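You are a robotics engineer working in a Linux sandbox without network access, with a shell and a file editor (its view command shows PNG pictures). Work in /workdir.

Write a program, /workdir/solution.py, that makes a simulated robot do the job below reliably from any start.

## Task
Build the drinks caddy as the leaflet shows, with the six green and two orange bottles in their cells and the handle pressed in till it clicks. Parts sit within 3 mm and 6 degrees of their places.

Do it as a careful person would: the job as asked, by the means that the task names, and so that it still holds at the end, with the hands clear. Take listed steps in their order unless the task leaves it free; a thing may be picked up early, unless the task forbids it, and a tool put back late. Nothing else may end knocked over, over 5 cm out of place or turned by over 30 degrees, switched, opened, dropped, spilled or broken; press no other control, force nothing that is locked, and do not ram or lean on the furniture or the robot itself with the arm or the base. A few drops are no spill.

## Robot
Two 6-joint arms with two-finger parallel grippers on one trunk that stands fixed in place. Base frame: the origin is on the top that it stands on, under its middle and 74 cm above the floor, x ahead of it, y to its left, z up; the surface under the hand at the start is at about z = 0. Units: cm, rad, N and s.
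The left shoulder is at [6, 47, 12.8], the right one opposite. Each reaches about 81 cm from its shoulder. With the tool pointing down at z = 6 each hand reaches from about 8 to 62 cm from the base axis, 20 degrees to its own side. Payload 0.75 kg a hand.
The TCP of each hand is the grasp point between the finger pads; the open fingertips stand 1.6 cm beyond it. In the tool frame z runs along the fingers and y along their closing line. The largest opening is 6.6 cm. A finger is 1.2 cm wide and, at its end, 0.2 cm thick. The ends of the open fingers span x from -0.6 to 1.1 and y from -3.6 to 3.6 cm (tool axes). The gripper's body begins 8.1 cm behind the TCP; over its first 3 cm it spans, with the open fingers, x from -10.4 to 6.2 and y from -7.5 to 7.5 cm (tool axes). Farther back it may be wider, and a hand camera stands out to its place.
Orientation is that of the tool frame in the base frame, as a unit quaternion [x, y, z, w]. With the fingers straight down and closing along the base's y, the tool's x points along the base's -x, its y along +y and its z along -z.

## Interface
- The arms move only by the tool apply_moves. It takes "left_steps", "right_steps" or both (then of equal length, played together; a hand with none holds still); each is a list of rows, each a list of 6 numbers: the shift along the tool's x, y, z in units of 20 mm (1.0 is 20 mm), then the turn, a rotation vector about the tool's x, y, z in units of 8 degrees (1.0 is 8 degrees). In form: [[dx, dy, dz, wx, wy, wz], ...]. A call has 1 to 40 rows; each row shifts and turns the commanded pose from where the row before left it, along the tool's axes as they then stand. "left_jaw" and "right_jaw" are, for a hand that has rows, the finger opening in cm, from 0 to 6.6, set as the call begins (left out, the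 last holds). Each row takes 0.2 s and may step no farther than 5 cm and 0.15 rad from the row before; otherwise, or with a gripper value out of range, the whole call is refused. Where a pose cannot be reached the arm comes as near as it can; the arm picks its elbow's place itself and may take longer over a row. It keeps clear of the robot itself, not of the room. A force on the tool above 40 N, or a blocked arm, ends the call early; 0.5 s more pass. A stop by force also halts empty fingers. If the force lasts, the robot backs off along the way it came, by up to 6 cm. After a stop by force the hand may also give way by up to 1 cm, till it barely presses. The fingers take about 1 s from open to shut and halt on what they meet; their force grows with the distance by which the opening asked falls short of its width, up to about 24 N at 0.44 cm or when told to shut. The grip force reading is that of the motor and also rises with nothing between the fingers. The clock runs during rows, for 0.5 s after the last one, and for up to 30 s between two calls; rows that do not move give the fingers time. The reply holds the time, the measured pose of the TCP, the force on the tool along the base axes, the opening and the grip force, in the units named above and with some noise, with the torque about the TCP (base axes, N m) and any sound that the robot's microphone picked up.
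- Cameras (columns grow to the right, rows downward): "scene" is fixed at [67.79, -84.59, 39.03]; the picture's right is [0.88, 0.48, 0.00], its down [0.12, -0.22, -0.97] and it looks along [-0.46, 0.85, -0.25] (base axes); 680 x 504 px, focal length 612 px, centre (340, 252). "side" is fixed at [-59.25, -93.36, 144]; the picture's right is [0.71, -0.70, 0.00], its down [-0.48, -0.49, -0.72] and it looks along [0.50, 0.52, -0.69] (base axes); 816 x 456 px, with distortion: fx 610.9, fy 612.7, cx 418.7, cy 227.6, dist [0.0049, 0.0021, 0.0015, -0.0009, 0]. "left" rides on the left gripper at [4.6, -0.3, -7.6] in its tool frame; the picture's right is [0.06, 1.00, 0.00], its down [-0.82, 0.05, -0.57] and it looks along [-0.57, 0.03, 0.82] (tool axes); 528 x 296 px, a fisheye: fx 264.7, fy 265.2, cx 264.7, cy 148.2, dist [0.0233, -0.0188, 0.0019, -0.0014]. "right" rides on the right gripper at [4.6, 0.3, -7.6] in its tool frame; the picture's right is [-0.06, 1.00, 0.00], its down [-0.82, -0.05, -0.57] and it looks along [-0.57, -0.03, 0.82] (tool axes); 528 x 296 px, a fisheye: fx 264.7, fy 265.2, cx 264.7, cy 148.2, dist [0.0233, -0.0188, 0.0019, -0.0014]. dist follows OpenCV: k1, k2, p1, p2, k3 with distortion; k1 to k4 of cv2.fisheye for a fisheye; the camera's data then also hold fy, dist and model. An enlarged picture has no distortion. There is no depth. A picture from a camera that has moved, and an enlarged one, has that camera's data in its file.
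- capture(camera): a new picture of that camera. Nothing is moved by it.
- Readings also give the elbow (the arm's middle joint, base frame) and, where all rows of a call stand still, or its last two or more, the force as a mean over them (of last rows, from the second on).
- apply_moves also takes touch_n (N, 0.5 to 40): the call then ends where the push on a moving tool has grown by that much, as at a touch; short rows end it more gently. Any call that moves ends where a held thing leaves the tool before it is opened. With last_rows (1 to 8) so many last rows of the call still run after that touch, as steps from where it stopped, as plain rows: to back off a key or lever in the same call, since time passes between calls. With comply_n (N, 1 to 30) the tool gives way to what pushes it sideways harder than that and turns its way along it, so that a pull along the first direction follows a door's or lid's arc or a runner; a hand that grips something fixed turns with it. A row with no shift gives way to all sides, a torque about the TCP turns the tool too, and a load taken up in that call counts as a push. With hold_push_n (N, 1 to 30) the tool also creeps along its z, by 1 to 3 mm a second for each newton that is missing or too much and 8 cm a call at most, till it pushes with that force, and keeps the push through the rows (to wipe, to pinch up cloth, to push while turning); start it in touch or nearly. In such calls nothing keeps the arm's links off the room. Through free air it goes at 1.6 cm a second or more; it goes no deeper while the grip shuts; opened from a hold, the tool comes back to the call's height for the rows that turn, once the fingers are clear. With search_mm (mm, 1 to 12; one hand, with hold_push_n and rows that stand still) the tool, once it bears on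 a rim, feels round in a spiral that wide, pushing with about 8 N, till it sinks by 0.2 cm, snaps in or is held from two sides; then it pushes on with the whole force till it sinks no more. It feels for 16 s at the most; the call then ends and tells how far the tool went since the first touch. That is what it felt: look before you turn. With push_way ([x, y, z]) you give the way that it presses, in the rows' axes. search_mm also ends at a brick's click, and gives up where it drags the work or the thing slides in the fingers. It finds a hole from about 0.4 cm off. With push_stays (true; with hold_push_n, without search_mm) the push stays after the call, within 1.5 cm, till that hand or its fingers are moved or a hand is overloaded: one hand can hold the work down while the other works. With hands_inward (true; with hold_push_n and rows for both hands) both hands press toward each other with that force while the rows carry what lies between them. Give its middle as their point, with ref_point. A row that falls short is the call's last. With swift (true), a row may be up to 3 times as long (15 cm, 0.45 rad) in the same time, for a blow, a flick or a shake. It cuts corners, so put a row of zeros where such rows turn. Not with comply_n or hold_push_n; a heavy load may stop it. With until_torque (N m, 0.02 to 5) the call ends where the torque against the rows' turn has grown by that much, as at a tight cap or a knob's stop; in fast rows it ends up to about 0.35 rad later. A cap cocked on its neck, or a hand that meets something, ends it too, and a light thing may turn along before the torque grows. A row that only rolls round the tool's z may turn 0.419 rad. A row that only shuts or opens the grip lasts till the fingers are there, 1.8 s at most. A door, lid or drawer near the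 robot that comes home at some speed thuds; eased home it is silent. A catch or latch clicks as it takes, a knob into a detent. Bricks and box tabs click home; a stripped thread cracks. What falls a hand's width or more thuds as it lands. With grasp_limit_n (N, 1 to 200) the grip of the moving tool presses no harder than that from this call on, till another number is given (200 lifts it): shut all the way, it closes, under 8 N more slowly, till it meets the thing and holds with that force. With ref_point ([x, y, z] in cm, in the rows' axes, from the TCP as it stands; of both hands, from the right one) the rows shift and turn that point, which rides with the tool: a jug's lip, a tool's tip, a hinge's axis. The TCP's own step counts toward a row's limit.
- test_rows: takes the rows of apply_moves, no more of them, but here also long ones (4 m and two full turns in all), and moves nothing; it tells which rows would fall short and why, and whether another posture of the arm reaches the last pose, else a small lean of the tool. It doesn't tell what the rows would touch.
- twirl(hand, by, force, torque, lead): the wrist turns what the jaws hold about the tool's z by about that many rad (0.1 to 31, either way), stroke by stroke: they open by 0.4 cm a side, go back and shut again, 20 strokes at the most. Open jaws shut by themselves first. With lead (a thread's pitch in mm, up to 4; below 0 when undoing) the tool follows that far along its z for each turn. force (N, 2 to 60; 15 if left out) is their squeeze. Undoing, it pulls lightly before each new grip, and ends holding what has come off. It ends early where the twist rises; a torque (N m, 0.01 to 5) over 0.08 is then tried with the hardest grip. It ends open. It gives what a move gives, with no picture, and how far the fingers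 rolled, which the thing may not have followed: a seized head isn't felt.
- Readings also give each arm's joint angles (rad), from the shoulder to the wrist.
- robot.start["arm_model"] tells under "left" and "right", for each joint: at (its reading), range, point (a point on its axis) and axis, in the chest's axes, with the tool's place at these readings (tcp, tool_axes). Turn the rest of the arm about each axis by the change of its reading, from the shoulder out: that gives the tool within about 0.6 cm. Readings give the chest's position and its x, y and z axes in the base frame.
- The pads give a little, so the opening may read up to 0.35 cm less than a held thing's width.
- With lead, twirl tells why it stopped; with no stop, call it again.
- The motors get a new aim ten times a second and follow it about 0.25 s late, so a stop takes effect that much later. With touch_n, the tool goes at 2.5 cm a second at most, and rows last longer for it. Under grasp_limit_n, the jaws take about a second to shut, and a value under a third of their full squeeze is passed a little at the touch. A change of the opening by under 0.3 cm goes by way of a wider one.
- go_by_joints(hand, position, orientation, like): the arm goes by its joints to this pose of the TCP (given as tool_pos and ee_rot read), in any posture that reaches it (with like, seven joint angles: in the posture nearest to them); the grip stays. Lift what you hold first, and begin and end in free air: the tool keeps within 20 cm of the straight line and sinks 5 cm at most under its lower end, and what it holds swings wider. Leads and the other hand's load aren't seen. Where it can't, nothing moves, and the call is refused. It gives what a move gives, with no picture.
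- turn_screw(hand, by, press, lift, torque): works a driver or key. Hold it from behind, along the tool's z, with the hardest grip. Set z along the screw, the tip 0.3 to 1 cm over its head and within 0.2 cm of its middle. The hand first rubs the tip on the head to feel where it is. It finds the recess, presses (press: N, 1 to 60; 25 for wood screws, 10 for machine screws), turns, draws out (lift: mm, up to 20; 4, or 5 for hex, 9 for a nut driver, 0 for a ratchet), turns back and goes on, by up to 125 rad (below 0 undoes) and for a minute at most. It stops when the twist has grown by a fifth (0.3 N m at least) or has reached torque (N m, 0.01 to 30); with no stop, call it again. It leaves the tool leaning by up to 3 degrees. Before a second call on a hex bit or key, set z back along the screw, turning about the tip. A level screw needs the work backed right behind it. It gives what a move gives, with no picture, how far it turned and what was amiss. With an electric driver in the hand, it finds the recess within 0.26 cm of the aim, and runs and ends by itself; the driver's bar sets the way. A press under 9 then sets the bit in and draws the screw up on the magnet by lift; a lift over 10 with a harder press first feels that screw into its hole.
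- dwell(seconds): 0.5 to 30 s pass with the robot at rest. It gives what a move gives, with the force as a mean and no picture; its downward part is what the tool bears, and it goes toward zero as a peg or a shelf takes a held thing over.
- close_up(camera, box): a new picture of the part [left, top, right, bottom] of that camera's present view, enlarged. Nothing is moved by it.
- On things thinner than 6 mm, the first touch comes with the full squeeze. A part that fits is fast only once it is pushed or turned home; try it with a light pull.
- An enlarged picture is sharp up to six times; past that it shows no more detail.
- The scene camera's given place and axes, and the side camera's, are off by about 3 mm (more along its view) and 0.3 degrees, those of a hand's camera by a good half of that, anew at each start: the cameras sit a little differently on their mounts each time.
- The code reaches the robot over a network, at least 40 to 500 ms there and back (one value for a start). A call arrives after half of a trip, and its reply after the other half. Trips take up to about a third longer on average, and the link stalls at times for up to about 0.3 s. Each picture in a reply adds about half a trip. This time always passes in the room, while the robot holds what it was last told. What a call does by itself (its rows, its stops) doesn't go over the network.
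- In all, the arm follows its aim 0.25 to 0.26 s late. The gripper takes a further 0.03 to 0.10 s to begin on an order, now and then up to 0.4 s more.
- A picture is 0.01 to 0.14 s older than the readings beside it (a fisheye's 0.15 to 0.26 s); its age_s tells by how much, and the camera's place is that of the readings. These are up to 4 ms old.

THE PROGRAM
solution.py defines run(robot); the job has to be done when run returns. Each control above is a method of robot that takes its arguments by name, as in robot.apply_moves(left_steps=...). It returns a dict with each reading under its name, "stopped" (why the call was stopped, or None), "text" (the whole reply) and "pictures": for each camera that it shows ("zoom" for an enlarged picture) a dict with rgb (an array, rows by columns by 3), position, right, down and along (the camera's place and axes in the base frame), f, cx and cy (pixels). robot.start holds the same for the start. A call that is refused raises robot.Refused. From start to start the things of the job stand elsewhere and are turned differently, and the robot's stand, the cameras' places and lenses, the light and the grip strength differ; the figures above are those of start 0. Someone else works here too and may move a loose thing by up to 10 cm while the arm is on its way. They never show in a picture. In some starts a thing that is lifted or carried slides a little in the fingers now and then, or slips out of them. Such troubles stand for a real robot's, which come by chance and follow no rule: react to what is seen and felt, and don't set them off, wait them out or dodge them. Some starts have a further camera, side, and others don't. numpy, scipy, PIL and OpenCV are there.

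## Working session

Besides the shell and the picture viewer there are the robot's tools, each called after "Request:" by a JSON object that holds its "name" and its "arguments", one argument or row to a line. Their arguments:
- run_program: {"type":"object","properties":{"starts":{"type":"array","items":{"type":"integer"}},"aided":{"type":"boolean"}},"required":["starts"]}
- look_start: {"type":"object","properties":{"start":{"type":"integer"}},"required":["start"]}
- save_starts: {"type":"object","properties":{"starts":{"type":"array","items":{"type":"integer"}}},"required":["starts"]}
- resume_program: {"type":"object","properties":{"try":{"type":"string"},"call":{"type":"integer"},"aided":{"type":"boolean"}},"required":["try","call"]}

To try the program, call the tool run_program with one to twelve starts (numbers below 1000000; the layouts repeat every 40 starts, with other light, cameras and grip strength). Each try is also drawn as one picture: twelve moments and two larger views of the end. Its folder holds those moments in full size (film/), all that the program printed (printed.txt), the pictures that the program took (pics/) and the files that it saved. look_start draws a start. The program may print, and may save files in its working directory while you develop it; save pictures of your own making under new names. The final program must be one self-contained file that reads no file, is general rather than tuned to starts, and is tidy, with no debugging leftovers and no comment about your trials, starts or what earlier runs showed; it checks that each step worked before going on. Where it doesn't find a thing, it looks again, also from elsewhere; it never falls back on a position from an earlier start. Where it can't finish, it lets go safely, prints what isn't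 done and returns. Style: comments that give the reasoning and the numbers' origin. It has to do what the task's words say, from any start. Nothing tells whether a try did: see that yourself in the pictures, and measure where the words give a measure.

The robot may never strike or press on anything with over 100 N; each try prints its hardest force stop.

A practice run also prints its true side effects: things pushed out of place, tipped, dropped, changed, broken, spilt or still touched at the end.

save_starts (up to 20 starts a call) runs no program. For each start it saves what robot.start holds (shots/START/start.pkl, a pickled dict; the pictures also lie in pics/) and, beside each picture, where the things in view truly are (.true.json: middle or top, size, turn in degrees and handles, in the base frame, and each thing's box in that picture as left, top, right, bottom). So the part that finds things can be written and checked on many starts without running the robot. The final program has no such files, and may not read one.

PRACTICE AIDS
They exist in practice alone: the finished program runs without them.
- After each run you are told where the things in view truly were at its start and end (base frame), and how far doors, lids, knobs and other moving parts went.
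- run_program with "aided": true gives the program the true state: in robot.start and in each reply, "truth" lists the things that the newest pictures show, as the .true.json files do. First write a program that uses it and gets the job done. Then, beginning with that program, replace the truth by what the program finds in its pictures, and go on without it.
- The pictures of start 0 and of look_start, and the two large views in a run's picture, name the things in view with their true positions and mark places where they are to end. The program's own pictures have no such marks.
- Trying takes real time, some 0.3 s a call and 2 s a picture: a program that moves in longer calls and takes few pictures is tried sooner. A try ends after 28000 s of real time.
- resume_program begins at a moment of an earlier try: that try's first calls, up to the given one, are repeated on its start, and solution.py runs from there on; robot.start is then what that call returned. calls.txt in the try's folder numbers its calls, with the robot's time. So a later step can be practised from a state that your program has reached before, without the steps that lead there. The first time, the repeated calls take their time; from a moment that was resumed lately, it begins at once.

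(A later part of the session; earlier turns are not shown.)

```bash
            best, after = support, world.estimator.snapshot()
    world.estimator.restore(after)
    return best > 0


def confirm(world, views, things, nudge=0.05):
    """Follows small shifts of things on the table, and forgets the places of those that should show but don't."""
    for thing in things:
        sights = np.array([world.sight(view, thing) for view in views])
        if sights[sights >= FEWEST_POINTS].sum() > 2.5 * FEWEST_POINTS:
            thing.placed = track(world, views, thing, thing, (standing(nudge, nudge / 12), standing(1.2, 0.08)))
            if not thing.placed: note('GONE', thing.name, thing.pose[:3, 3], sights)  #DEV
''')
sub('h_',"and gives its outline's support.","and tells whether it was found.")
# plan
between('i_','def postures_near(','def route(','''def postures_near(arm, angles, count, spread, rng):
    """Postures above and around a given one; a held thing stays upright in them."""
    tool = arm.tool.parent.pose @ arm.kinematics.chain(angles + arm.tool.offsets)[0]
    inward = unit((arm.kinematics.shoulder - tool[:3, 3]) * (1, 1, 0))
    size, up, back, stray = rng.random((4, count, 1))
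    # The first ones lie straight up, or up and toward the shoulder, where there is more reach.
    size[:16], stray[:16] = 1, 0
    up[:16, 0], back[:16, 0] = np.array(list(itertools.product((0.15, 0.35, 0.6, 0.85), (0, 0.45, 0.7, 1)))).T
    shift = spread * size * (up * Z + 0.7 * back ** 2 * inward + 0.5 * stray * rng.normal(size=(count, 3)))
    near = arm.solve(pose(tool[:3, 3] + shift, turn(size * stray * rng.normal(size=(count, 1)) * Z) @ tool[:3, :3]))
    if not arm.held:
        near[::3] = (angles + spread * size * (0.5 * stray * rng.normal(size=(count, 6)) - np.eye(6)[1]) / LEVERS)[::3]
    return np.vstack([angles, near[arm.reaches(near)]])


''')
between('i_','    others, load, opening = ','        if arm.held:\n            upright','''    others, load, opening = arm.other.balls()[0], arm.load(), max(arm.width, arm.opening)
    end_room = world.gaps(arm.balls(ends, opening, load), others, [arm.held]).min(1)
    # Things may have been moved, so high ways are safer, above all while one is missing.
    level, caution = (28, 1.0) if world.missing() else (OVERHEAD, 0.1)

    def cost(first, second):
        length = effort(first, second)
        path = np.linspace(first, second, 2 + int(length / 1.5))
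        balls = arm.balls(path, opening, load)
        gaps = world.gaps(balls, others, [arm.held]).min(1)
        # Only next to an end may the way be as tight as that end is.
        if (gaps < np.minimum(0.8, (end_room - 0.25 + 0.05 * effort(path[:, None], ends)).min(1))).any():
            return np.inf
        lowest = (balls[:, :-LINK_BALLS, 2] - balls[:, :-LINK_BALLS, 3]).min(1)
        strain = 2 * np.maximum(3.5 - gaps, 0) ** 2 + caution * np.maximum(level - lowest, 0)
''')
sub('i_','((40, 25), (160, 40))','((50, 25), (160, 40))')
sub('i_','min(room(np.linspace(a, b, 30)).min() for','min(world.gaps(arm.balls(np.linspace(a, b, 30), opening, load), others, [arm.held]).min() for')
sub('f_','''        radii = np.r_[hand[:, 3], [3.8] * 6, 4.6, [3.2] * 4, 4.0]       # forearm to elbow, upper arm to its corner
''','''        radii = np.r_[hand[:, 3], LINK_RADII]
''')
sub('i_','lowest = (balls[:, :-LINK_BALLS, 2] - balls[:, :-LINK_BALLS, 3]).min(1)','lowest = (balls[..., 2] - balls[..., 3])[:, :-len(LINK_RADII)].min(1)')
sub('d_','''

def hand_balls''','''LINK_RADII = [3.8] * 6 + [4.6] + [3.2] * 4 + [4.0]      # forearm to elbow, upper arm to its corner


def hand_balls''')
sub('i_','grips, width, opening, lift, sway, mass):','grips, width, opening, mass, sway_rows):')
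sub('i_','self.width, self.opening, self.lift, self.sway, self.mass = width, opening, lift, sway, mass','self.width, self.opening, self.mass, self.sway_rows = width, opening, mass, sway_rows')
sub('i_','PLATE_THICKNESS, 2.8, 3.5, (0.15, 0.18), 0.06)','width=PLATE_THICKNESS, opening=2.8, mass=0.06, sway_rows=36)')
sub('i_','PLATE_THICKNESS, 2.8, 3.5, (0.15, 0.18), 0.03)','width=PLATE_THICKNESS, opening=2.2, mass=0.03, sway_rows=36)')
sub('i_','''
                            for lean in range(-80, 81, 10)], 2 * CAP_RADIUS, 5.6, 3.0, (0.2, 0.2), 0.3)''',''' for lean in range(-80, 81, 10)],
                           width=2 * CAP_RADIUS, opening=5.6, mass=0.3, sway_rows=12)''')
sub('i_',', 1.8, 5.0, 5.0, (0.15, 0.18), 0.12)',',\n                           width=1.8, opening=5.0, mass=0.12, sway_rows=36)')
sub('f_','def sway(self, path, extent, reach):','def sway(self, path):')
sub('f_','rows, light = np.arange(1, len(path) + 1), [0, 3, 4, 5]','rows, light, reach = np.arange(1, len(path) + 1), [0, 3, 4, 5], self.held.shape.half[0]')
sub('f_','extent[0] *','0.15 *');sub('f_','extent[1] *','0.18 *')
sub('i_','''def grip_costs(world, arm, part, frame, rise):
    """How awkward each grip is on a part at this pose, and lifted from it by rise.
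''','''def grip_costs(world, arm, part, seat):
    """How awkward each grip is on a part in a seat, and lifted out of it.
''')
sub('i_','    handling = part.handling\n','    handling, frame, rise = part.handling, seat.pose, seat.depth + HOVER\n')
sub('i_','''        strain = (np.maximum(3 - body, 0) ** 2 + 4 * np.maximum(1 - gaps.min(1), 0)
''','''        raised = [arm.reaches(arm.solve(shifted(tools[able], (level - frame[2, 3]) * Z))) for level in (13, OVERHEAD, 24)]
        strain = (np.maximum(3 - body, 0) ** 2 + 4 * np.maximum(1 - gaps.min(1), 0) + 0.7 * (3 - np.sum(raised, axis=0))
''')
sub('i_','''    free = world.gaps(balls, np.vstack(busy) + (0, 0, 0, 3)).min(1) > 3
    eyes = arm.tool.parent.pose @ arm.kinematics.chain(angles + arm.tool.offsets)[0] @ camera.local
''','''    tools = arm.tool.parent.pose @ arm.kinematics.chain(angles + arm.tool.offsets)[0]
    free = (world.gaps(balls, np.vstack(busy) + (0, 0, 0, 3)).min(1) > 3) & (tools[:, 2, 3] > OVERHEAD)
''')
sub('i_','zip(angles[free], eyes[free], balls[free])','zip(angles[free], tools[free] @ camera.local, balls[free])')
EOF
python3 /tmp/e.py; cat >> src/i_plan.py <<'EOF'


class Move:
    """The best way for one arm to bring a part to a seat, from the grips' costs at both ends."""

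    def __init__(self, arm, part, seat, taking, leaving):
        costs = part.handling.costs + taking[0] + leaving[0]
        self.arm, self.part, self.seat = arm, part, seat
        self.choice, self.cost = costs.argmin(), costs.min()
        self.grip = part.handling.grips[self.choice]
        self.taking_turn, self.leaving_turn = taking[1][self.choice], leaving[1][self.choice]

    def grip_pose(self):
        return self.part.pose @ self.taking_turn @ self.grip

    def over_seat(self, height):
        """The part's pose at a height over its seat, or at each of many."""
        return shifted(self.seat.pose @ self.leaving_turn, np.multiply.outer(height, Z))

    def height(self):
        return (inverse(self.seat.pose) @ self.part.pose)[2, 3]


def present_seat(part):
    """Just where a part now stands."""
    return Seat(part.parent, part.local, part.seat.depth if part.seat else 0.0)


def free_spots(world, count):
    """Yields seats for a bottle on the table, roomy and in reach of both arms."""
    spots = TABLE_GRID[14:56:2, 40:104:2].reshape(-1, 3)
    column = np.array([(0, 0, z, BOTTLE_RADIUS) for z in (3, 8, 14)])
    room = world.gaps(np.pad(spots, ((0, 0), (0, 1)))[:, None] + column, NO_BALLS, floor=False).min(1)
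    stretch = np.max([norm(spots - arm.kinematics.shoulder * (1, 1, 0), axis=1) for arm in world.arms], axis=0)
    merit = np.where(room > 2, 2 * room - stretch, -np.inf)
    for _ in range(count):
        if np.isfinite(merit.max()):
            spot = spots[merit.argmax()]
            merit[norm(spots - spot, axis=1) < 7] = -np.inf
            yield Seat(None, pose(spot), 0.0)


def choose_move(world, loose, free, seated, shunned):
    """The next move toward having the loose parts in the free seats; shunned adds to the costs of grips."""
    taking = {(arm, part): grip_costs(world, arm, part, present_seat(part)) for arm in world.arms for part in loose}
    leaving = {(arm, seat): grip_costs(world, arm, loose[0], seat) for arm in world.arms for seat in free}
    for key, (costs, _) in taking.items():
        costs += shunned[key]
    moves = [[min((Move(arm, part, seat, taking[arm, part], leaving[arm, seat]) for arm in world.arms),
                  key=lambda move: move.cost) for seat in free] for part in loose]
    costs = np.array([[move.cost for move in row] for row in moves])
    note('costs', costs.min(1), costs.min(0))  #DEV
    easy = [moves[a][b] for a, b in zip(*linear_sum_assignment(np.minimum(costs, EASY))) if costs[a, b] < EASY]
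    if easy:
        # The seat farthest from its arm comes first, before nearer parts stand in the way.
        return max(easy, key=lambda move: norm(move.seat.pose[:3, 3] - move.arm.kinematics.shoulder))

    # Else two moves may do better than one. A bottle can be set down on the way and gripped
    # anew; a divider can't stand alone, but a seated one can move on and leave it its slot.
    options = [move for row in moves for move in row]
    bottles = loose[0].handling is BOTTLE_HANDLING
    for part, stop in [(loose[0], spot) for spot in free_spots(world, 8)] if bottles else [(p, p.seat) for p in seated]:
        there = {arm: grip_costs(world, arm, part, stop if bottles else present_seat(part)) for arm in world.arms}
        to = min((Move(arm, other, stop, taking[arm, other], there[arm]) for arm, other in taking), key=lambda move: move.cost)
        on = min((Move(arm, part, seat, there[arm], leaving[arm, seat]) for arm, seat in leaving), key=lambda move: move.cost)
        options.append(to if bottles else on)
        options[-1].cost = to.cost + on.cost + 2
    move = min(options, key=lambda move: move.cost)
    if np.isinf(move.cost):
        raise Trouble("no arm can bring the %s to its place" % loose[0].name)
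    return move
EOF
python3 - <<'EOF'
import sys;sys.path.insert(0,'dev')
from ed import *
sub('i_','''OVERHEAD = FLOOR''','''EASY = 8.0                                      # a move that costs less is made without seeking a detour
OVERHEAD = FLOOR''')
EOF
cat > src/j_build.py <<'EOF'


# --------------------------------------------------------------------------
# The job
# --------------------------------------------------------------------------

# Where a hand looks round from, above everything on the table: distance from its shoulder, and the
# bearings of the arm and of the camera toward the middle. Each round looks from other places.
SURVEY_HEIGHT = 34
ROUNDS = (((38, 55, 30), (27, 80, 75), (24, 40, 30), (11, 0, 80), (11, 0, 35), (11, 0, -5)),
          ((24, 10, 15), (36, 15, 70), (37, 45, 110), (36, 70, 20), (22, 75, -15), (13, 30, 55)))
PARKED = (11, 0, 35)
CONTACT = 7.0                   # N upward; in free air, friction alone reads up to about 3
SETBACKS = 14                   # how many things may go wrong before the job is given up


def raised_posture(arm, reach, waist, bearing):
    inward = -np.sign(arm.kinematics.shoulder[1]) * DEG
    place = turn(inward * waist * Z) @ (reach, 0, SURVEY_HEIGHT - arm.kinematics.shoulder[2])
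    return arm.kinematics.solve(pose(place, pointing(inward * bearing, 0.0)))


def sits_well(part):
    """Whether a part is within the task's 3 mm and 6 degrees of its seat."""
    miss = apply(part.local, part.shape.middle) - apply(part.seat.local, part.shape.middle)
    return norm(miss) < 0.3 and part.local[2, 2] > np.cos(6 * DEG)


class Builder:
    def __init__(self, robot):
        self.world = World(robot)
        self.steps = []
        self.move = self.origin = None                  # the move under way, and the seat that its part came from
        self.shunned = collections.defaultdict(float)   # for an arm and a part, extra costs of its grips
        self.visits = collections.Counter()             # how often each part has been set down

    # ---- looking

    def survey(self, posts):
        """Views from the fixed cameras, and from each free hand at each of the posts."""
        world, shots = self.world, []

        def capture(camera):
            picture = world.robot.capture(camera=camera.name)["pictures"][camera.name]
            camera.learn_tint(picture)
            shots.append((picture, camera, [arm.tool.angles for arm in world.arms]))

        for arm, post in itertools.product(world.arms, posts):
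            if not arm.held:
                with contextlib.suppress(Trouble):
                    self.raise_to(arm, post)
                    capture(world.cameras[arm.side])
        for camera in world.fixed_cameras if posts else world.cameras.values():
            capture(camera)
        return [View(*shot) for shot in shots]

    def look_round(self):
        """Makes sure where everything is: at a glance if that will do, else from more and more places."""
        world, views = self.world, []
        for posts in ((),) * bool(world.known()) + ROUNDS:
            views += self.survey(posts)
            confirm(world, views, world.free_standing())
            find_missing(world, views)
            self.record('survey')  #DEV
            if not world.missing():
                return
        raise Trouble("the %s can't be found" % world.missing()[0].name)

    def record(self, what):  #DEV
        keep('state', what, [(t.name, t.known, t.pose) for t in self.world.things], {n: c.pose for n, c in self.world.cameras.items()}, self.world.robot_balls())  #DEV

    def views_of(self, points, fixed=True):
        """Enlarged views of some points, by the hands' cameras and perhaps the fixed ones."""
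        views = [self.world.shoot(camera, points) for camera in self.world.cameras.values() if fixed or camera.arm]
        return [view for view in views if view]

    def check_scene(self, move):
        """Just before a grip: is the part still there, and everything else?"""
        world, part = self.world, move.part
        views = [world.shoot(camera, part.points() if camera.arm is move.arm else None)
                 for camera in world.cameras.values() if camera.arm is not move.arm.other]
        views = [view for view in views if view]
        confirm(world, views, world.free_standing())
        if part.parent and part.known:
            track(world, views, part, part, (evenly(0.03, 0.003), evenly(0.6, 0.06)))
        self.record('before ' + part.name)  #DEV
        if world.missing():
            raise Trouble("the %s isn't where it was" % world.missing()[0].name)

    def check_part(self, move, nudge, fixed=True):
        """Measures the part, held or let go, against its seat's holder, which may have been nudged so far."""
        world, part, holders = self.world, move.part, [move.seat.holder] * bool(move.seat.holder)
        views = self.views_of(np.vstack([part.points()] + [holder.points()[::6] for holder in holders]), fixed)
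        confirm(world, views, holders, nudge)
        if move.arm.held:
            seen = track(world, views, part, move.arm.hold, (gripped(0.05, 0.01), gripped(0.6, 0.1), gripped(1.5, 0.3)))
        else:
            seen = track(world, views, part, part, (standing(0.15, 0.003), evenly(0.8, 0.08)))
        self.record(('load ' if move.arm.held else 'after ') + part.name)  #DEV
        note('  miss', self.miss(move), 'hold', twist_of(move.arm.hold.local) / evenly(1, DEG))  #DEV
        if world.missing():
            raise Trouble("the %s isn't where it was" % world.missing()[0].name)
        return seen

    def miss(self, move):  #DEV
        return twist_of(inverse(move.over_seat(0)) @ move.part.pose) / evenly(1, DEG)  #DEV

    # ---- getting about

    def travel(self, arm, goal):
        if not arm.reaches(goal, -0.6 * JOINT_SLACK):
            raise Trouble("the %s arm can't reach that far" % arm.side)
        if not arm.anchored:
            arm.anchor()
        length = effort(arm.tool.angles, goal)
        if length > 0.3:
            vias = route(self.world, arm, goal)
            if not vias:
                raise Trouble("there is no free way for the %s arm" % arm.side)
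            arm.follow(vias, BRISK if length > 15 else CAREFUL)

    def raise_to(self, arm, post):
        arm.opening = OPEN
        self.travel(arm, raised_posture(arm, *post))

    def watch(self, move):
        """Posts the other hand where its camera will see the part over its seat."""
        world, arm, part = self.world, move.arm, move.part
        hover = move.over_seat(move.seat.depth + HOVER)
        stations = arm.solve(np.array([hover @ move.grip, move.over_seat(0) @ move.grip, move.over_seat(OVERHEAD) @ move.grip,
                                       move.grip_pose(), move.grip_pose() @ BACK_OFF]))
        stations = np.vstack([stations, np.linspace(stations[2], stations[4], 6)[1:-1], arm.tool.angles])
        busy = arm.balls(stations, part.handling.width, moved_balls(inverse(move.grip), part.shape.balls))
        groups = [apply(hover, part.shape.balls[:, :3]), world.caddy.points()[::6]]
        arm.other.opening = OPEN
        for posture in lookouts(world, arm.other, groups, busy, [part, world.caddy])[:4]:
            with contextlib.suppress(Trouble):
                return self.travel(arm.other, posture)
        self.raise_to(arm.other, PARKED)

    # ---- one move

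    def take(self, move):
        arm, part = move.arm, move.part
        arm.opening = part.handling.opening
        for _ in range(3):
            self.travel(arm, arm.solve(move.grip_pose() @ BACK_OFF))
            self.check_scene(move)
            if norm((move.grip_pose() @ BACK_OFF - arm.tool.pose)[:3, 3]) < 1.2:
                break
        arm.settle(move.grip_pose() @ BACK_OFF, 0.35, tries=2)
        arm.glide(move.grip_pose() @ pose(-2.8 * Z))
        arm.glide(move.grip_pose())
        arm.settle(move.grip_pose(), 0.15)
        # The pads centre the part along their closing line; the rest of the miss stays in the hold.
        slid = twist_of(inverse(arm.tool.pose) @ move.grip_pose()) * (1, 0, 1, 0, 1, 0)
        arm.set_jaws(0.0)
        note('grip', part.name, arm.width, slid, twist_of(inverse(arm.tool.pose) @ move.grip_pose()))  #DEV
        if not arm.grips(part):
            raise Trouble("the fingers missed the " + part.name)
        self.origin = part.seat or present_seat(part)
        arm.hold.reset(twist_pose(slid), gripped(0.15, 0.02), arm.tool)
        part.put(inverse(move.grip), evenly(0, 0), arm.hold)
        arm.held = part
        arm.glide(shifted(arm.tool.pose, (self.origin.depth + HOVER - 0.6) * Z))

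    def bring(self, move):
        """Carries the part to its seat, and stops for a look while it is still above what the holder holds."""
        arm, hover = move.arm, move.seat.depth + HOVER
        top = max([hover] + [2 * part.shape.half[2] + 1.7 for part in self.world.contents(move.seat.holder)])
        goals = arm.solve(arm.holding_at(move.over_seat(np.linspace(top, hover, 5))))
        room = self.world.gaps(arm.balls(goals), arm.other.balls()[0], [move.part]).min(1)
        fit = arm.reaches(goals, 0.03) & (room > 1.5)
        self.travel(arm, goals[fit.argmax() if fit.any() else -1])

    def line_up(self, move, nudge):
        """Looks and moves till the part hovers over its seat."""
        for first in (True, False, False):
            if not self.check_part(move, nudge if first else 0.01, fixed=first) and first:
                raise Trouble("the %s doesn't show in the fingers" % move.part.name)
            hover = move.over_seat(move.seat.depth + HOVER)
            if np.abs(move.part.points() - apply(hover, move.part.shape.balls[:, :3])).max() < 1.0:
                break
            self.travel(move.arm, move.arm.solve(move.arm.holding_at(hover)))

    def lower(self, move, height, sway=False, free=False):
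        """Lowers the held part to a height over its seat, and tells whether it got there unhindered."""
        arm = move.arm
        if sway:
            heights = np.linspace(move.height(), height, move.part.handling.sway_rows + 1)[1:]
            arm.play(arm.sway(arm.solve(arm.holding_at(move.over_seat(heights)))), free)
        else:
            arm.glide(arm.holding_at(move.over_seat(height)), SLOW, free)
        note('  lower', height, self.miss(move), arm.force)  #DEV
        return move.height() - height < 1.0 and arm.force[2] < CONTACT

    def insert(self, move):
        """Lowers the part into its seat in short steps, and tells whether it went all the way."""
        arm, part, depth = move.arm, move.part, move.seat.depth
        arm.clicked = False
        for height in (depth + 2.0, depth + 1.1, depth + 0.4):
            self.lower(move, height, free=True)
        # The slots have less play than the arm has error, so the part sways till it is past every rim.
        for height in np.arange(depth - 0.5, max(min(depth, RIM - FLOOR) - 1.7, 0.3), -0.8):
            if not self.lower(move, height, sway=True):
                return False
        if part.handling is not BOTTLE_HANDLING:
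            # A long part that catches at one end pivots in the fingers, with too little force to be felt.
            self.check_part(move, 0.1, fixed=False)
            if part.pose[2, 2] < np.cos(3 * DEG):
                return False
        if not all(self.lower(move, level) for level in np.arange(0.4, height - 0.3, 1.1)[::-1]):
            return False
        if part.handling is BOTTLE_HANDLING:
            arm.settle(arm.holding_at(move.over_seat(0.35)), 0.12, tries=2)     # a cell has 2 mm of play each way
        if part is self.world.handle and move.seat.holder is self.world.caddy:
            return self.press_home(move)
        for height in (0.0, -0.3, -0.6, -0.9):
            if not self.lower(move, height) or move.height() < 0.12:
                break
        return move.height() < 0.5

    def press_home(self, move):
        """Presses the handle in; its catches take at about 5 N, and twice that makes sure of both."""
        arm = move.arm
        for height in np.arange(-0.1, -2.6, -0.4):
            self.lower(move, height)
            if arm.force[2] > (10 if arm.clicked else 22):
                break
        self.lower(move, 0.0)
        return arm.clicked

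    def deliver(self, move):
        arm, part = move.arm, move.part
        self.bring(move)
        for attempt in range(3):
            self.line_up(move, 0.2 if attempt else 0.03)
            if self.insert(move):
                break
            note('JAM', part.name)  #DEV
            arm.glide(shifted(arm.tool.pose, (move.seat.depth + HOVER - move.height()) * Z))
        else:
            raise Trouble("the %s won't go in" % part.name)
        arm.set_jaws(part.handling.opening)
        arm.held = None
        part.put_in(move.seat, move.leaving_turn)
        self.visits[part, move.seat] += 1
        arm.glide(arm.tool.pose @ BACK_OFF)
        self.check_part(move, 0.2)

    # ---- when something has gone wrong

    def withdraw(self, arm):
        """Frees a hand from where it got stuck: with its load straight up, without it back along the fingers."""
        if arm.held and not arm.grips(arm.held):
            arm.held.placed, arm.held = False, None
        if arm.held:
            arm.glide(shifted(arm.tool.pose, max(0.5, FLOOR + PLATE_HEIGHT + 1 - arm.held.pose[2, 3]) * Z))
        elif arm is self.move.arm:
            arm.set_jaws(self.move.part.handling.opening)
            if self.world.gaps(arm.balls(), NO_BALLS).min() < 1.5:
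                arm.glide(arm.tool.pose @ BACK_OFF)

    def recover(self):
        """Gets clear and looks round; a part that is still held goes to its seat, or else back to where it came from."""
        move = self.move
        if move:
            with contextlib.suppress(Trouble):
                self.withdraw(move.arm)
            for arm in (move.arm, move.arm.other):
                with contextlib.suppress(Trouble):
                    if not arm.held:
                        self.raise_to(arm, PARKED)
        self.look_round()
        if move and move.arm.held:
            only = np.where(np.arange(len(move.part.handling.grips)) == move.choice, 0, np.inf)
            seats = [move.seat] * (self.visits[move] < 2) + [self.origin]
            self.visits[move] += 1
            for seat in seats:
                leaving = grip_costs(self.world, move.arm, move.part, seat)
                onward = Move(move.arm, move.part, seat, (only, [pose()] * len(only)), leaving)
                if np.isfinite(onward.cost):
                    break
            self.deliver(onward)

    def let_go(self, arm):
        """The last resort: lowers the load till something bears it, and opens."""
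        with contextlib.suppress(Trouble):
            for _ in range(int(arm.held.points()[:, 2].min()) + 1):
                if arm.force[2] < CONTACT:
                    arm.glide(shifted(arm.tool.pose, -Z), SLOW, free=False)
        arm.set_jaws(arm.held.handling.opening)
        arm.held.put(arm.held.pose, evenly(0, 0))
        arm.held = None
        arm.glide(arm.tool.pose @ BACK_OFF)

    # ---- the whole

    def plan_steps(self):
        """The leaflet's steps, each with its parts and their seats; the orange bottles fill the pair of cells at one end."""
        world, caddy = self.world, self.world.caddy
        end = 1 if caddy.pose[1, 0] < 0 else -1         # the caddy's ends are alike; the right one is nearer the bottles
        cells = [Seat(caddy, pose((end * x * PITCH, y * PITCH, FLOOR)), PLATE_HEIGHT)
                 for x in (-1.5, -0.5, 0.5, 1.5) for y in (-0.5, 0.5)]
        return [([world.long], [Seat(caddy, pose(FLOOR * Z), RIM - FLOOR)]),
                (world.shorts, [Seat(caddy, flat_pose(x, 0, np.pi / 2, FLOOR), RIM - FLOOR) for x in (-PITCH, 0, PITCH)]),
                (world.greens, cells[:6]), (world.oranges, cells[6:]),
                ([world.handle], [Seat(caddy, pose(SOCKET_FLOOR * Z), SOCKET_TOP - SOCKET_FLOOR)])]

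    def next_move(self):
        """The next move of the first step that isn't done; None once all are."""
        for parts, seats in self.steps:
            seated = [part for part in parts if part.seat in seats]
            for part in seated:
                # The handle has clicked, so it is home and locked.
                if not sits_well(part) and part is not self.world.handle and self.visits[part, part.seat] < 3:
                    return choose_move(self.world, [part], [part.seat], [], self.shunned)
            if len(seated) < len(parts):
                free = [seat for seat in seats if all(part.seat is not seat for part in seated)]
                return choose_move(self.world, [part for part in parts if part not in seated], free, seated, self.shunned)
        return None

    def allowed(self, move):
        """Next to its own base, the robot keeps more distance than the hand needs, so it is asked about the grip."""
        arm, tool = move.arm, move.grip_pose()
        outward = (tool[:3, 3] - arm.kinematics.shoulder) * (1, 1, 0)
        if norm(outward) > 23:
            return True
        if arm.opening != move.part.handling.opening:
            arm.set_jaws(move.part.handling.opening)
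        return not arm.guarded(shifted(tool, -0.3 * unit(outward)))

    def work(self):
        self.steps = self.steps or self.plan_steps()
        while True:
            self.move = move = self.next_move()
            if not move:
                return
            note('MOVE', move.part.name, move.arm.side, move.cost, move.part.pose[:2, 3], move.seat.pose[:2, 3], move.grip[:3, 3], move.grip[:3, 2])  #DEV
            if self.allowed(move):
                self.watch(move)
                self.take(move)
                self.deliver(move)
            else:
                self.shunned[move.arm, move.part] += 20 * (np.arange(len(move.part.handling.grips)) == move.choice)

    def build(self):
        for _ in range(SETBACKS):
            try:
                self.recover()
                self.work()
                break
            except (Trouble, self.world.robot.Refused) as trouble:
                print("Setback:", trouble)
                note('TROUBLE', trouble)  #DEV
                if self.move:
                    # Another time, the part is gripped from another direction.
                    alike = self.move.part.handling.grips[:, :3, 2] @ self.move.grip[:3, 2] > np.cos(15 * DEG)
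                    self.shunned[self.move.arm, self.move.part] += 1.5 * alike
        for arm in self.world.arms:
            with contextlib.suppress(Trouble):
                if arm.held:
                    self.let_go(arm)
                self.raise_to(arm, PARKED)

    def undone(self):
        """The names of the parts that aren't in their places."""
        seats = [seat for _, step_seats in self.steps for seat in step_seats]
        return [thing.name for thing in self.world.things if thing.handling and not (thing.seat in seats and sits_well(thing))]


def run(robot):
    builder = Builder(robot)
    builder.build()
    undone = builder.undone()
    print("Not in place: " + ", ".join(undone) if undone else "The caddy is built.")
EOF
python3 - <<'EOF'
import sys;sys.path.insert(0,'dev')
from ed import *
sub('g_','''    def __init__(self, picture, camera, arms):''','''    def __init__(self, picture, camera, postures):''')
sub('g_','''        self.camera = camera
        self.postures = [arm.tool.angles for arm in arms]
''','''        self.camera, self.postures = camera, postures
''')
sub('g_','return View(picture, camera, self.arms)','return View(picture, camera, [arm.tool.angles for arm in self.arms])')
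sub('g_','''    def contents(''','''    def free_standing(self):
        return [thing for thing in self.known([self.leaflet]) if not thing.parent]

    def contents(''')
EOF
cat dev/surv.py | head -40; cat dev/lay.py
```

```text
from common import *
from lay import truth
class Fake:
    def __init__(s,start):
        s.start=dict(start);s.start['pictures']={k:with_rgb(v) for k,v in start['pictures'].items()}
TABLE=np.array([(x,y,0) for x in np.arange(10,62,2.) for y in np.arange(-46,48,2.)])
def table_tints(cam,p):
    lens=Lens(p);px=lens.project(apply(inverse(camera_pose(p)),TABLE));px=px[lens.shows(px)]
    rgb=sample(cv2.blur(np.float32(p['rgb']),(3,3)),px[None])[0];g=rgb.sum(1)
    return tints(rgb[g>0.8*np.percentile(g,90)])
def load(d,skip=()):
    L=load_run(d);w=World(Fake(L[0][2]));shots=[]
    for n,a,r in L[1:]:
        if n=='apply_moves':
            for arm in w.arms: arm.read(r)
        elif a['camera'] not in skip:
            p=with_rgb(list(r['pictures'].values())[0]);cam=w.cameras[a['camera']]
            if n=='capture': cam.table_tints.append(table_tints(cam,p))
            shots.append((cam,p,[arm.tool.angles for arm in w.arms]))
    V=[]
    for cam,p,q in shots:
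        for arm,x in zip(w.arms,q): arm.tool.read(x)
        V.append(View(p,cam,w.arms));V[-1].file=p['file']
    return w,V,truth(int(d.split('start')[1])%40)
def put_truth(w,T,s=0.1):
    g=lambda n:sorted([t for t in T if n in t['name']],key=lambda t:t['centre'][0])
    for n,things,z in(('drinks',[w.caddy],0),('divider holder',[w.rack],0),('caddy handle',[w.stand],0),('caddy handle',[w.handle],.8),('long',[w.long],.8),('short',w.shorts,.8),('lime',w.greens,0),('orange',w.oranges,0)):
        for t,th in zip(g(n),things): th.put(flat_pose(*t['centre'][:2],t['yaw']*DEG,z),standing(s,.01))
def overlay(w,v,things=None,k=1):
    im=cv2.imread(v.file)
    if k!=1: im=cv2.resize(im,None,fx=k,fy=k,interpolation=cv2.INTER_CUBIC)
    with w.as_in(v):
        for t in things or w.known([w.leaflet]): draw(im,v.lens,t.shape,inverse(v.camera.pose)@t.pose,w.hider(v.camera,t),k=k)
    return im
def calibrate(w,V,show=False):
    for things in([w.caddy],w.known()):
        for v in V:
            if v.camera.arm: v.camera.arm.tool.loosen(np.full(6,.002))
            o=[]
            for t in things:
import json,glob,pickle,numpy as np
def truth(s):
    T={}
    for f in glob.glob(f'/workdir/shots/{s}/pics/*.true.json'):
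        for t in json.load(open(f))['things']:
            T[(t['name'],tuple(t.get('centre',t.get('top',[0]))))]=t
    return list(T.values())
if __name__=='__main__':
  for s in range(40):
    T=truth(s); d=pickle.load(open(f'shots/{s}/start.pkl','rb'))
    print(s,list(d['pictures']),d['pictures']['scene']['position'],d['pictures']['scene']['f'],d['pictures']['scene']['rgb'].shape,d['pictures']['left']['rgb'].shape,d['pictures']['left']['f'],d['pictures']['left'].get('model'),d['chest position'],d['arm_model']['left']['point'][1])
    for t in sorted(T,key=lambda t:t['name']):
        if 'bottle' in t['name']: continue
        print('    ',t['name'],t['centre'],t['size'],t['yaw'],{k:v for k,v in t.items() if k not in('name','centre','size','yaw','box','tilt')})
    print('    ',[(t['name'][0],t['centre'][:2]) for t in T if 'bottle' in t['name']],set(tuple(t['size']) for t in T if 'bottle' in t['name']))
```

```bash
cd /workdir && ls -la . src dev runs && wc -l src/*
```

```text
.:
total 124
drwxr-xr-x  9 agent agent  4096 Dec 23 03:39 .
drwxr-xr-x 22 root  root   4096 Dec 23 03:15 ..
drwxr-xr-x  2 agent agent  4096 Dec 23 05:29 dev
drwxr-xr-x  2 agent agent  4096 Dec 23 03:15 pics
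drwxr-xr-x 23 agent agent  4096 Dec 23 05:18 runs
drwxr-xr-x 42 agent agent  4096 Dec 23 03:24 shots
-rw-r--r--  1 agent agent 85778 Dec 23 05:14 solution.py
drwxr-xr-x  2 agent agent  4096 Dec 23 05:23 src
drwxr-xr-x  3 agent agent  4096 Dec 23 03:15 start0
drwxr-xr-x  2 agent agent  4096 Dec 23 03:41 view

dev:
total 556
drwxr-xr-x 2 agent agent   4096 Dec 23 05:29 .
drwxr-xr-x 9 agent agent   4096 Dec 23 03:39 ..
-rw-r--r-- 1 agent agent   2572 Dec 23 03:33 base0.py
-rw-r--r-- 1 agent agent   2696 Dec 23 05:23 bfit.py
-rw-r--r-- 1 agent agent   1149 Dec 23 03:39 bottleprof.py
-rw-r--r-- 1 agent agent    658 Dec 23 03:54 build.py
-rw-r--r-- 1 agent agent   3461 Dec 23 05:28 bundle.py
-rw-r--r-- 1 agent agent   1162 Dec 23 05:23 bview.py
-rw-r--r-- 1 agent agent   2004 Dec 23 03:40 cal1.py
-rw-r--r-- 1 agent agent    604 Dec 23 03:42 cal2.py
-rw-r--r-- 1 agent agent   2829 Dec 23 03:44 cal3.py
-rw-r--r-- 1 agent agent    138 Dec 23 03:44 cal4.py
-rw-r--r-- 1 agent agent 130510 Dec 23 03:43 cal_006_start0.pkl
-rw-r--r-- 1 agent agent 130594 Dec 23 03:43 cal_006_start10.pkl
-rw-r--r-- 1 agent agent 130504 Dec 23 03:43 cal_006_start9.pkl
-rw-r--r-- 1 agent agent   1770 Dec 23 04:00 colstat.py
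-rw-r--r-- 1 agent agent   1248 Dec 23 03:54 common.py
-rw-r--r-- 1 agent agent   1081 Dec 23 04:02 det.py
-rw-r--r-- 1 agent agent   2110 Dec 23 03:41 dims.py
-rw-r--r-- 1 agent agent   2431 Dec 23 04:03 dims2.py
-rw-r--r-- 1 agent agent    354 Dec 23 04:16 ed.py
-rw-r--r-- 1 agent agent    267 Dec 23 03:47 fr.py
-rw-r--r-- 1 agent agent    997 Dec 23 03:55 ground.py
-rw-r--r-- 1 agent agent   1467 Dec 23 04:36 jfit.py
-rw-r--r-- 1 agent agent    428 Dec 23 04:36 jl.py
-rw-r--r-- 1 agent agent   1030 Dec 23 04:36 jreg.py
-rw-r--r-- 1 agent agent   1043 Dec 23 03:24 lay.py
-rw-r--r-- 1 agent agent    998 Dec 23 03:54 log.py
-rw-r--r-- 1 agent agent    923 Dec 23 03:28 mont.py
-rw-r--r-- 1 agent agent    694 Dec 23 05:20 mstat.py
-rw-r--r-- 1 agent agent   1148 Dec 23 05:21 ov.py
-rw-r--r-- 1 agent agent    242 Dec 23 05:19 pics.py
-rw-r--r-- 1 agent agent   1224 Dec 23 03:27 plan_view.py
-rw-r--r-- 1 agent agent   1915 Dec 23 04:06 plansim.py
-rw-r--r-- 1 agent agent   2214 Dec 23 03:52 reach.py
-rw-r--r-- 1 agent agent   5098 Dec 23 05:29 replay.py
-rw-r--r-- 1 agent agent    208 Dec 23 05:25 rp.sh
-rw-r--r-- 1 agent agent   2613 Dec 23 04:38 surv.py
-rw-r--r-- 1 agent agent    902 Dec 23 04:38 t1.py
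-rw-r--r-- 1 agent agent   1276 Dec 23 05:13 t2.py
-rw-r--r-- 1 agent agent   1837 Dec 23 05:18 t3.py
-rw-r--r-- 1 agent agent    723 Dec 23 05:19 t4.py
-rw-r--r-- 1 agent agent    643 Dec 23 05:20 t5.py
-rw-r--r-- 1 agent agent   1097 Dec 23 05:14 x_probe.py
-rw-r--r-- 1 agent agent    888 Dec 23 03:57 x_survey.py

runs:
total 92
drwxr-xr-x 23 agent agent 4096 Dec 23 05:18 .
drwxr-xr-x  9 agent agent 4096 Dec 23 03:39 ..
drwxr-xr-x  3 agent agent 4096 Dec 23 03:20 002_start1
drwxr-xr-x  4 agent agent 4096 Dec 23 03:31 005_start0
drwxr-xr-x  4 agent agent 4096 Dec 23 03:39 006_start0
drwxr-xr-x  4 agent agent 4096 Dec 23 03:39 006_start10
drwxr-xr-x  4 agent agent 4096 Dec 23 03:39 006_start9
drwxr-xr-x  4 agent agent 4096 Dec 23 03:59 010_start42
drwxr-xr-x  4 agent agent 4096 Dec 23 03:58 010_start44
drwxr-xr-x  4 agent agent 4096 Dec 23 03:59 010_start46
drwxr-xr-x  4 agent agent 4096 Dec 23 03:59 010_start52
drwxr-xr-x  4 agent agent 4096 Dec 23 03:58 010_start54
drwxr-xr-x  4 agent agent 4096 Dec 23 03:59 010_start57
drwxr-xr-x  4 agent agent 4096 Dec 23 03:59 010_start63
drwxr-xr-x  4 agent agent 4096 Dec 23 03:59 010_start71
drwxr-xr-x  4 agent agent 4096 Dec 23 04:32 012_start0
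drwxr-xr-x  4 agent agent 4096 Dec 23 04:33 012_start1
drwxr-xr-x  4 agent agent 4096 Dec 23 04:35 012_start6
drwxr-xr-x  4 agent agent 4096 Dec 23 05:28 013_start0
drwxr-xr-x  4 agent agent 4096 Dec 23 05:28 013_start1
drwxr-xr-x  4 agent agent 4096 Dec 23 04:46 013_start6
drwxr-xr-x  4 agent agent 4096 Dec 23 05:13 014_start6
drwxr-xr-x  4 agent agent 4096 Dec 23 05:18 015_start6

src:
total 128
drwxr-xr-x 2 agent agent  4096 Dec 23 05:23 .
drwxr-xr-x 9 agent agent  4096 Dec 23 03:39 ..
-rw-r--r-- 1 agent agent  2663 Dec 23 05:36 a_geom.py
-rw-r--r-- 1 agent agent 12442 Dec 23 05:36 b_shapes.py
-rw-r--r-- 1 agent agent 12978 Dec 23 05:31 c_view.py
-rw-r--r-- 1 agent agent  4542 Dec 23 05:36 d_arm.py
-rw-r--r-- 1 agent agent  4524 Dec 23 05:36 e_estimate.py
-rw-r--r-- 1 agent agent 10453 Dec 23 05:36 f_motion.py
-rw-r--r-- 1 agent agent  9692 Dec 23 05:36 g_world.py
-rw-r--r-- 1 agent agent  6704 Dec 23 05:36 h_search.py
-rw-r--r-- 1 agent agent 13821 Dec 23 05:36 i_plan.py
-rw-r--r-- 1 agent agent 18940 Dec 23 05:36 j_build.py
   92 src/a_geom.py
  240 src/b_shapes.py
  243 src/c_view.py
   83 src/d_arm.py
  117 src/e_estimate.py
  180 src/f_motion.py
  199 src/g_world.py
  131 src/h_search.py
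  232 src/i_plan.py
  376 src/j_build.py
 1893 total
```

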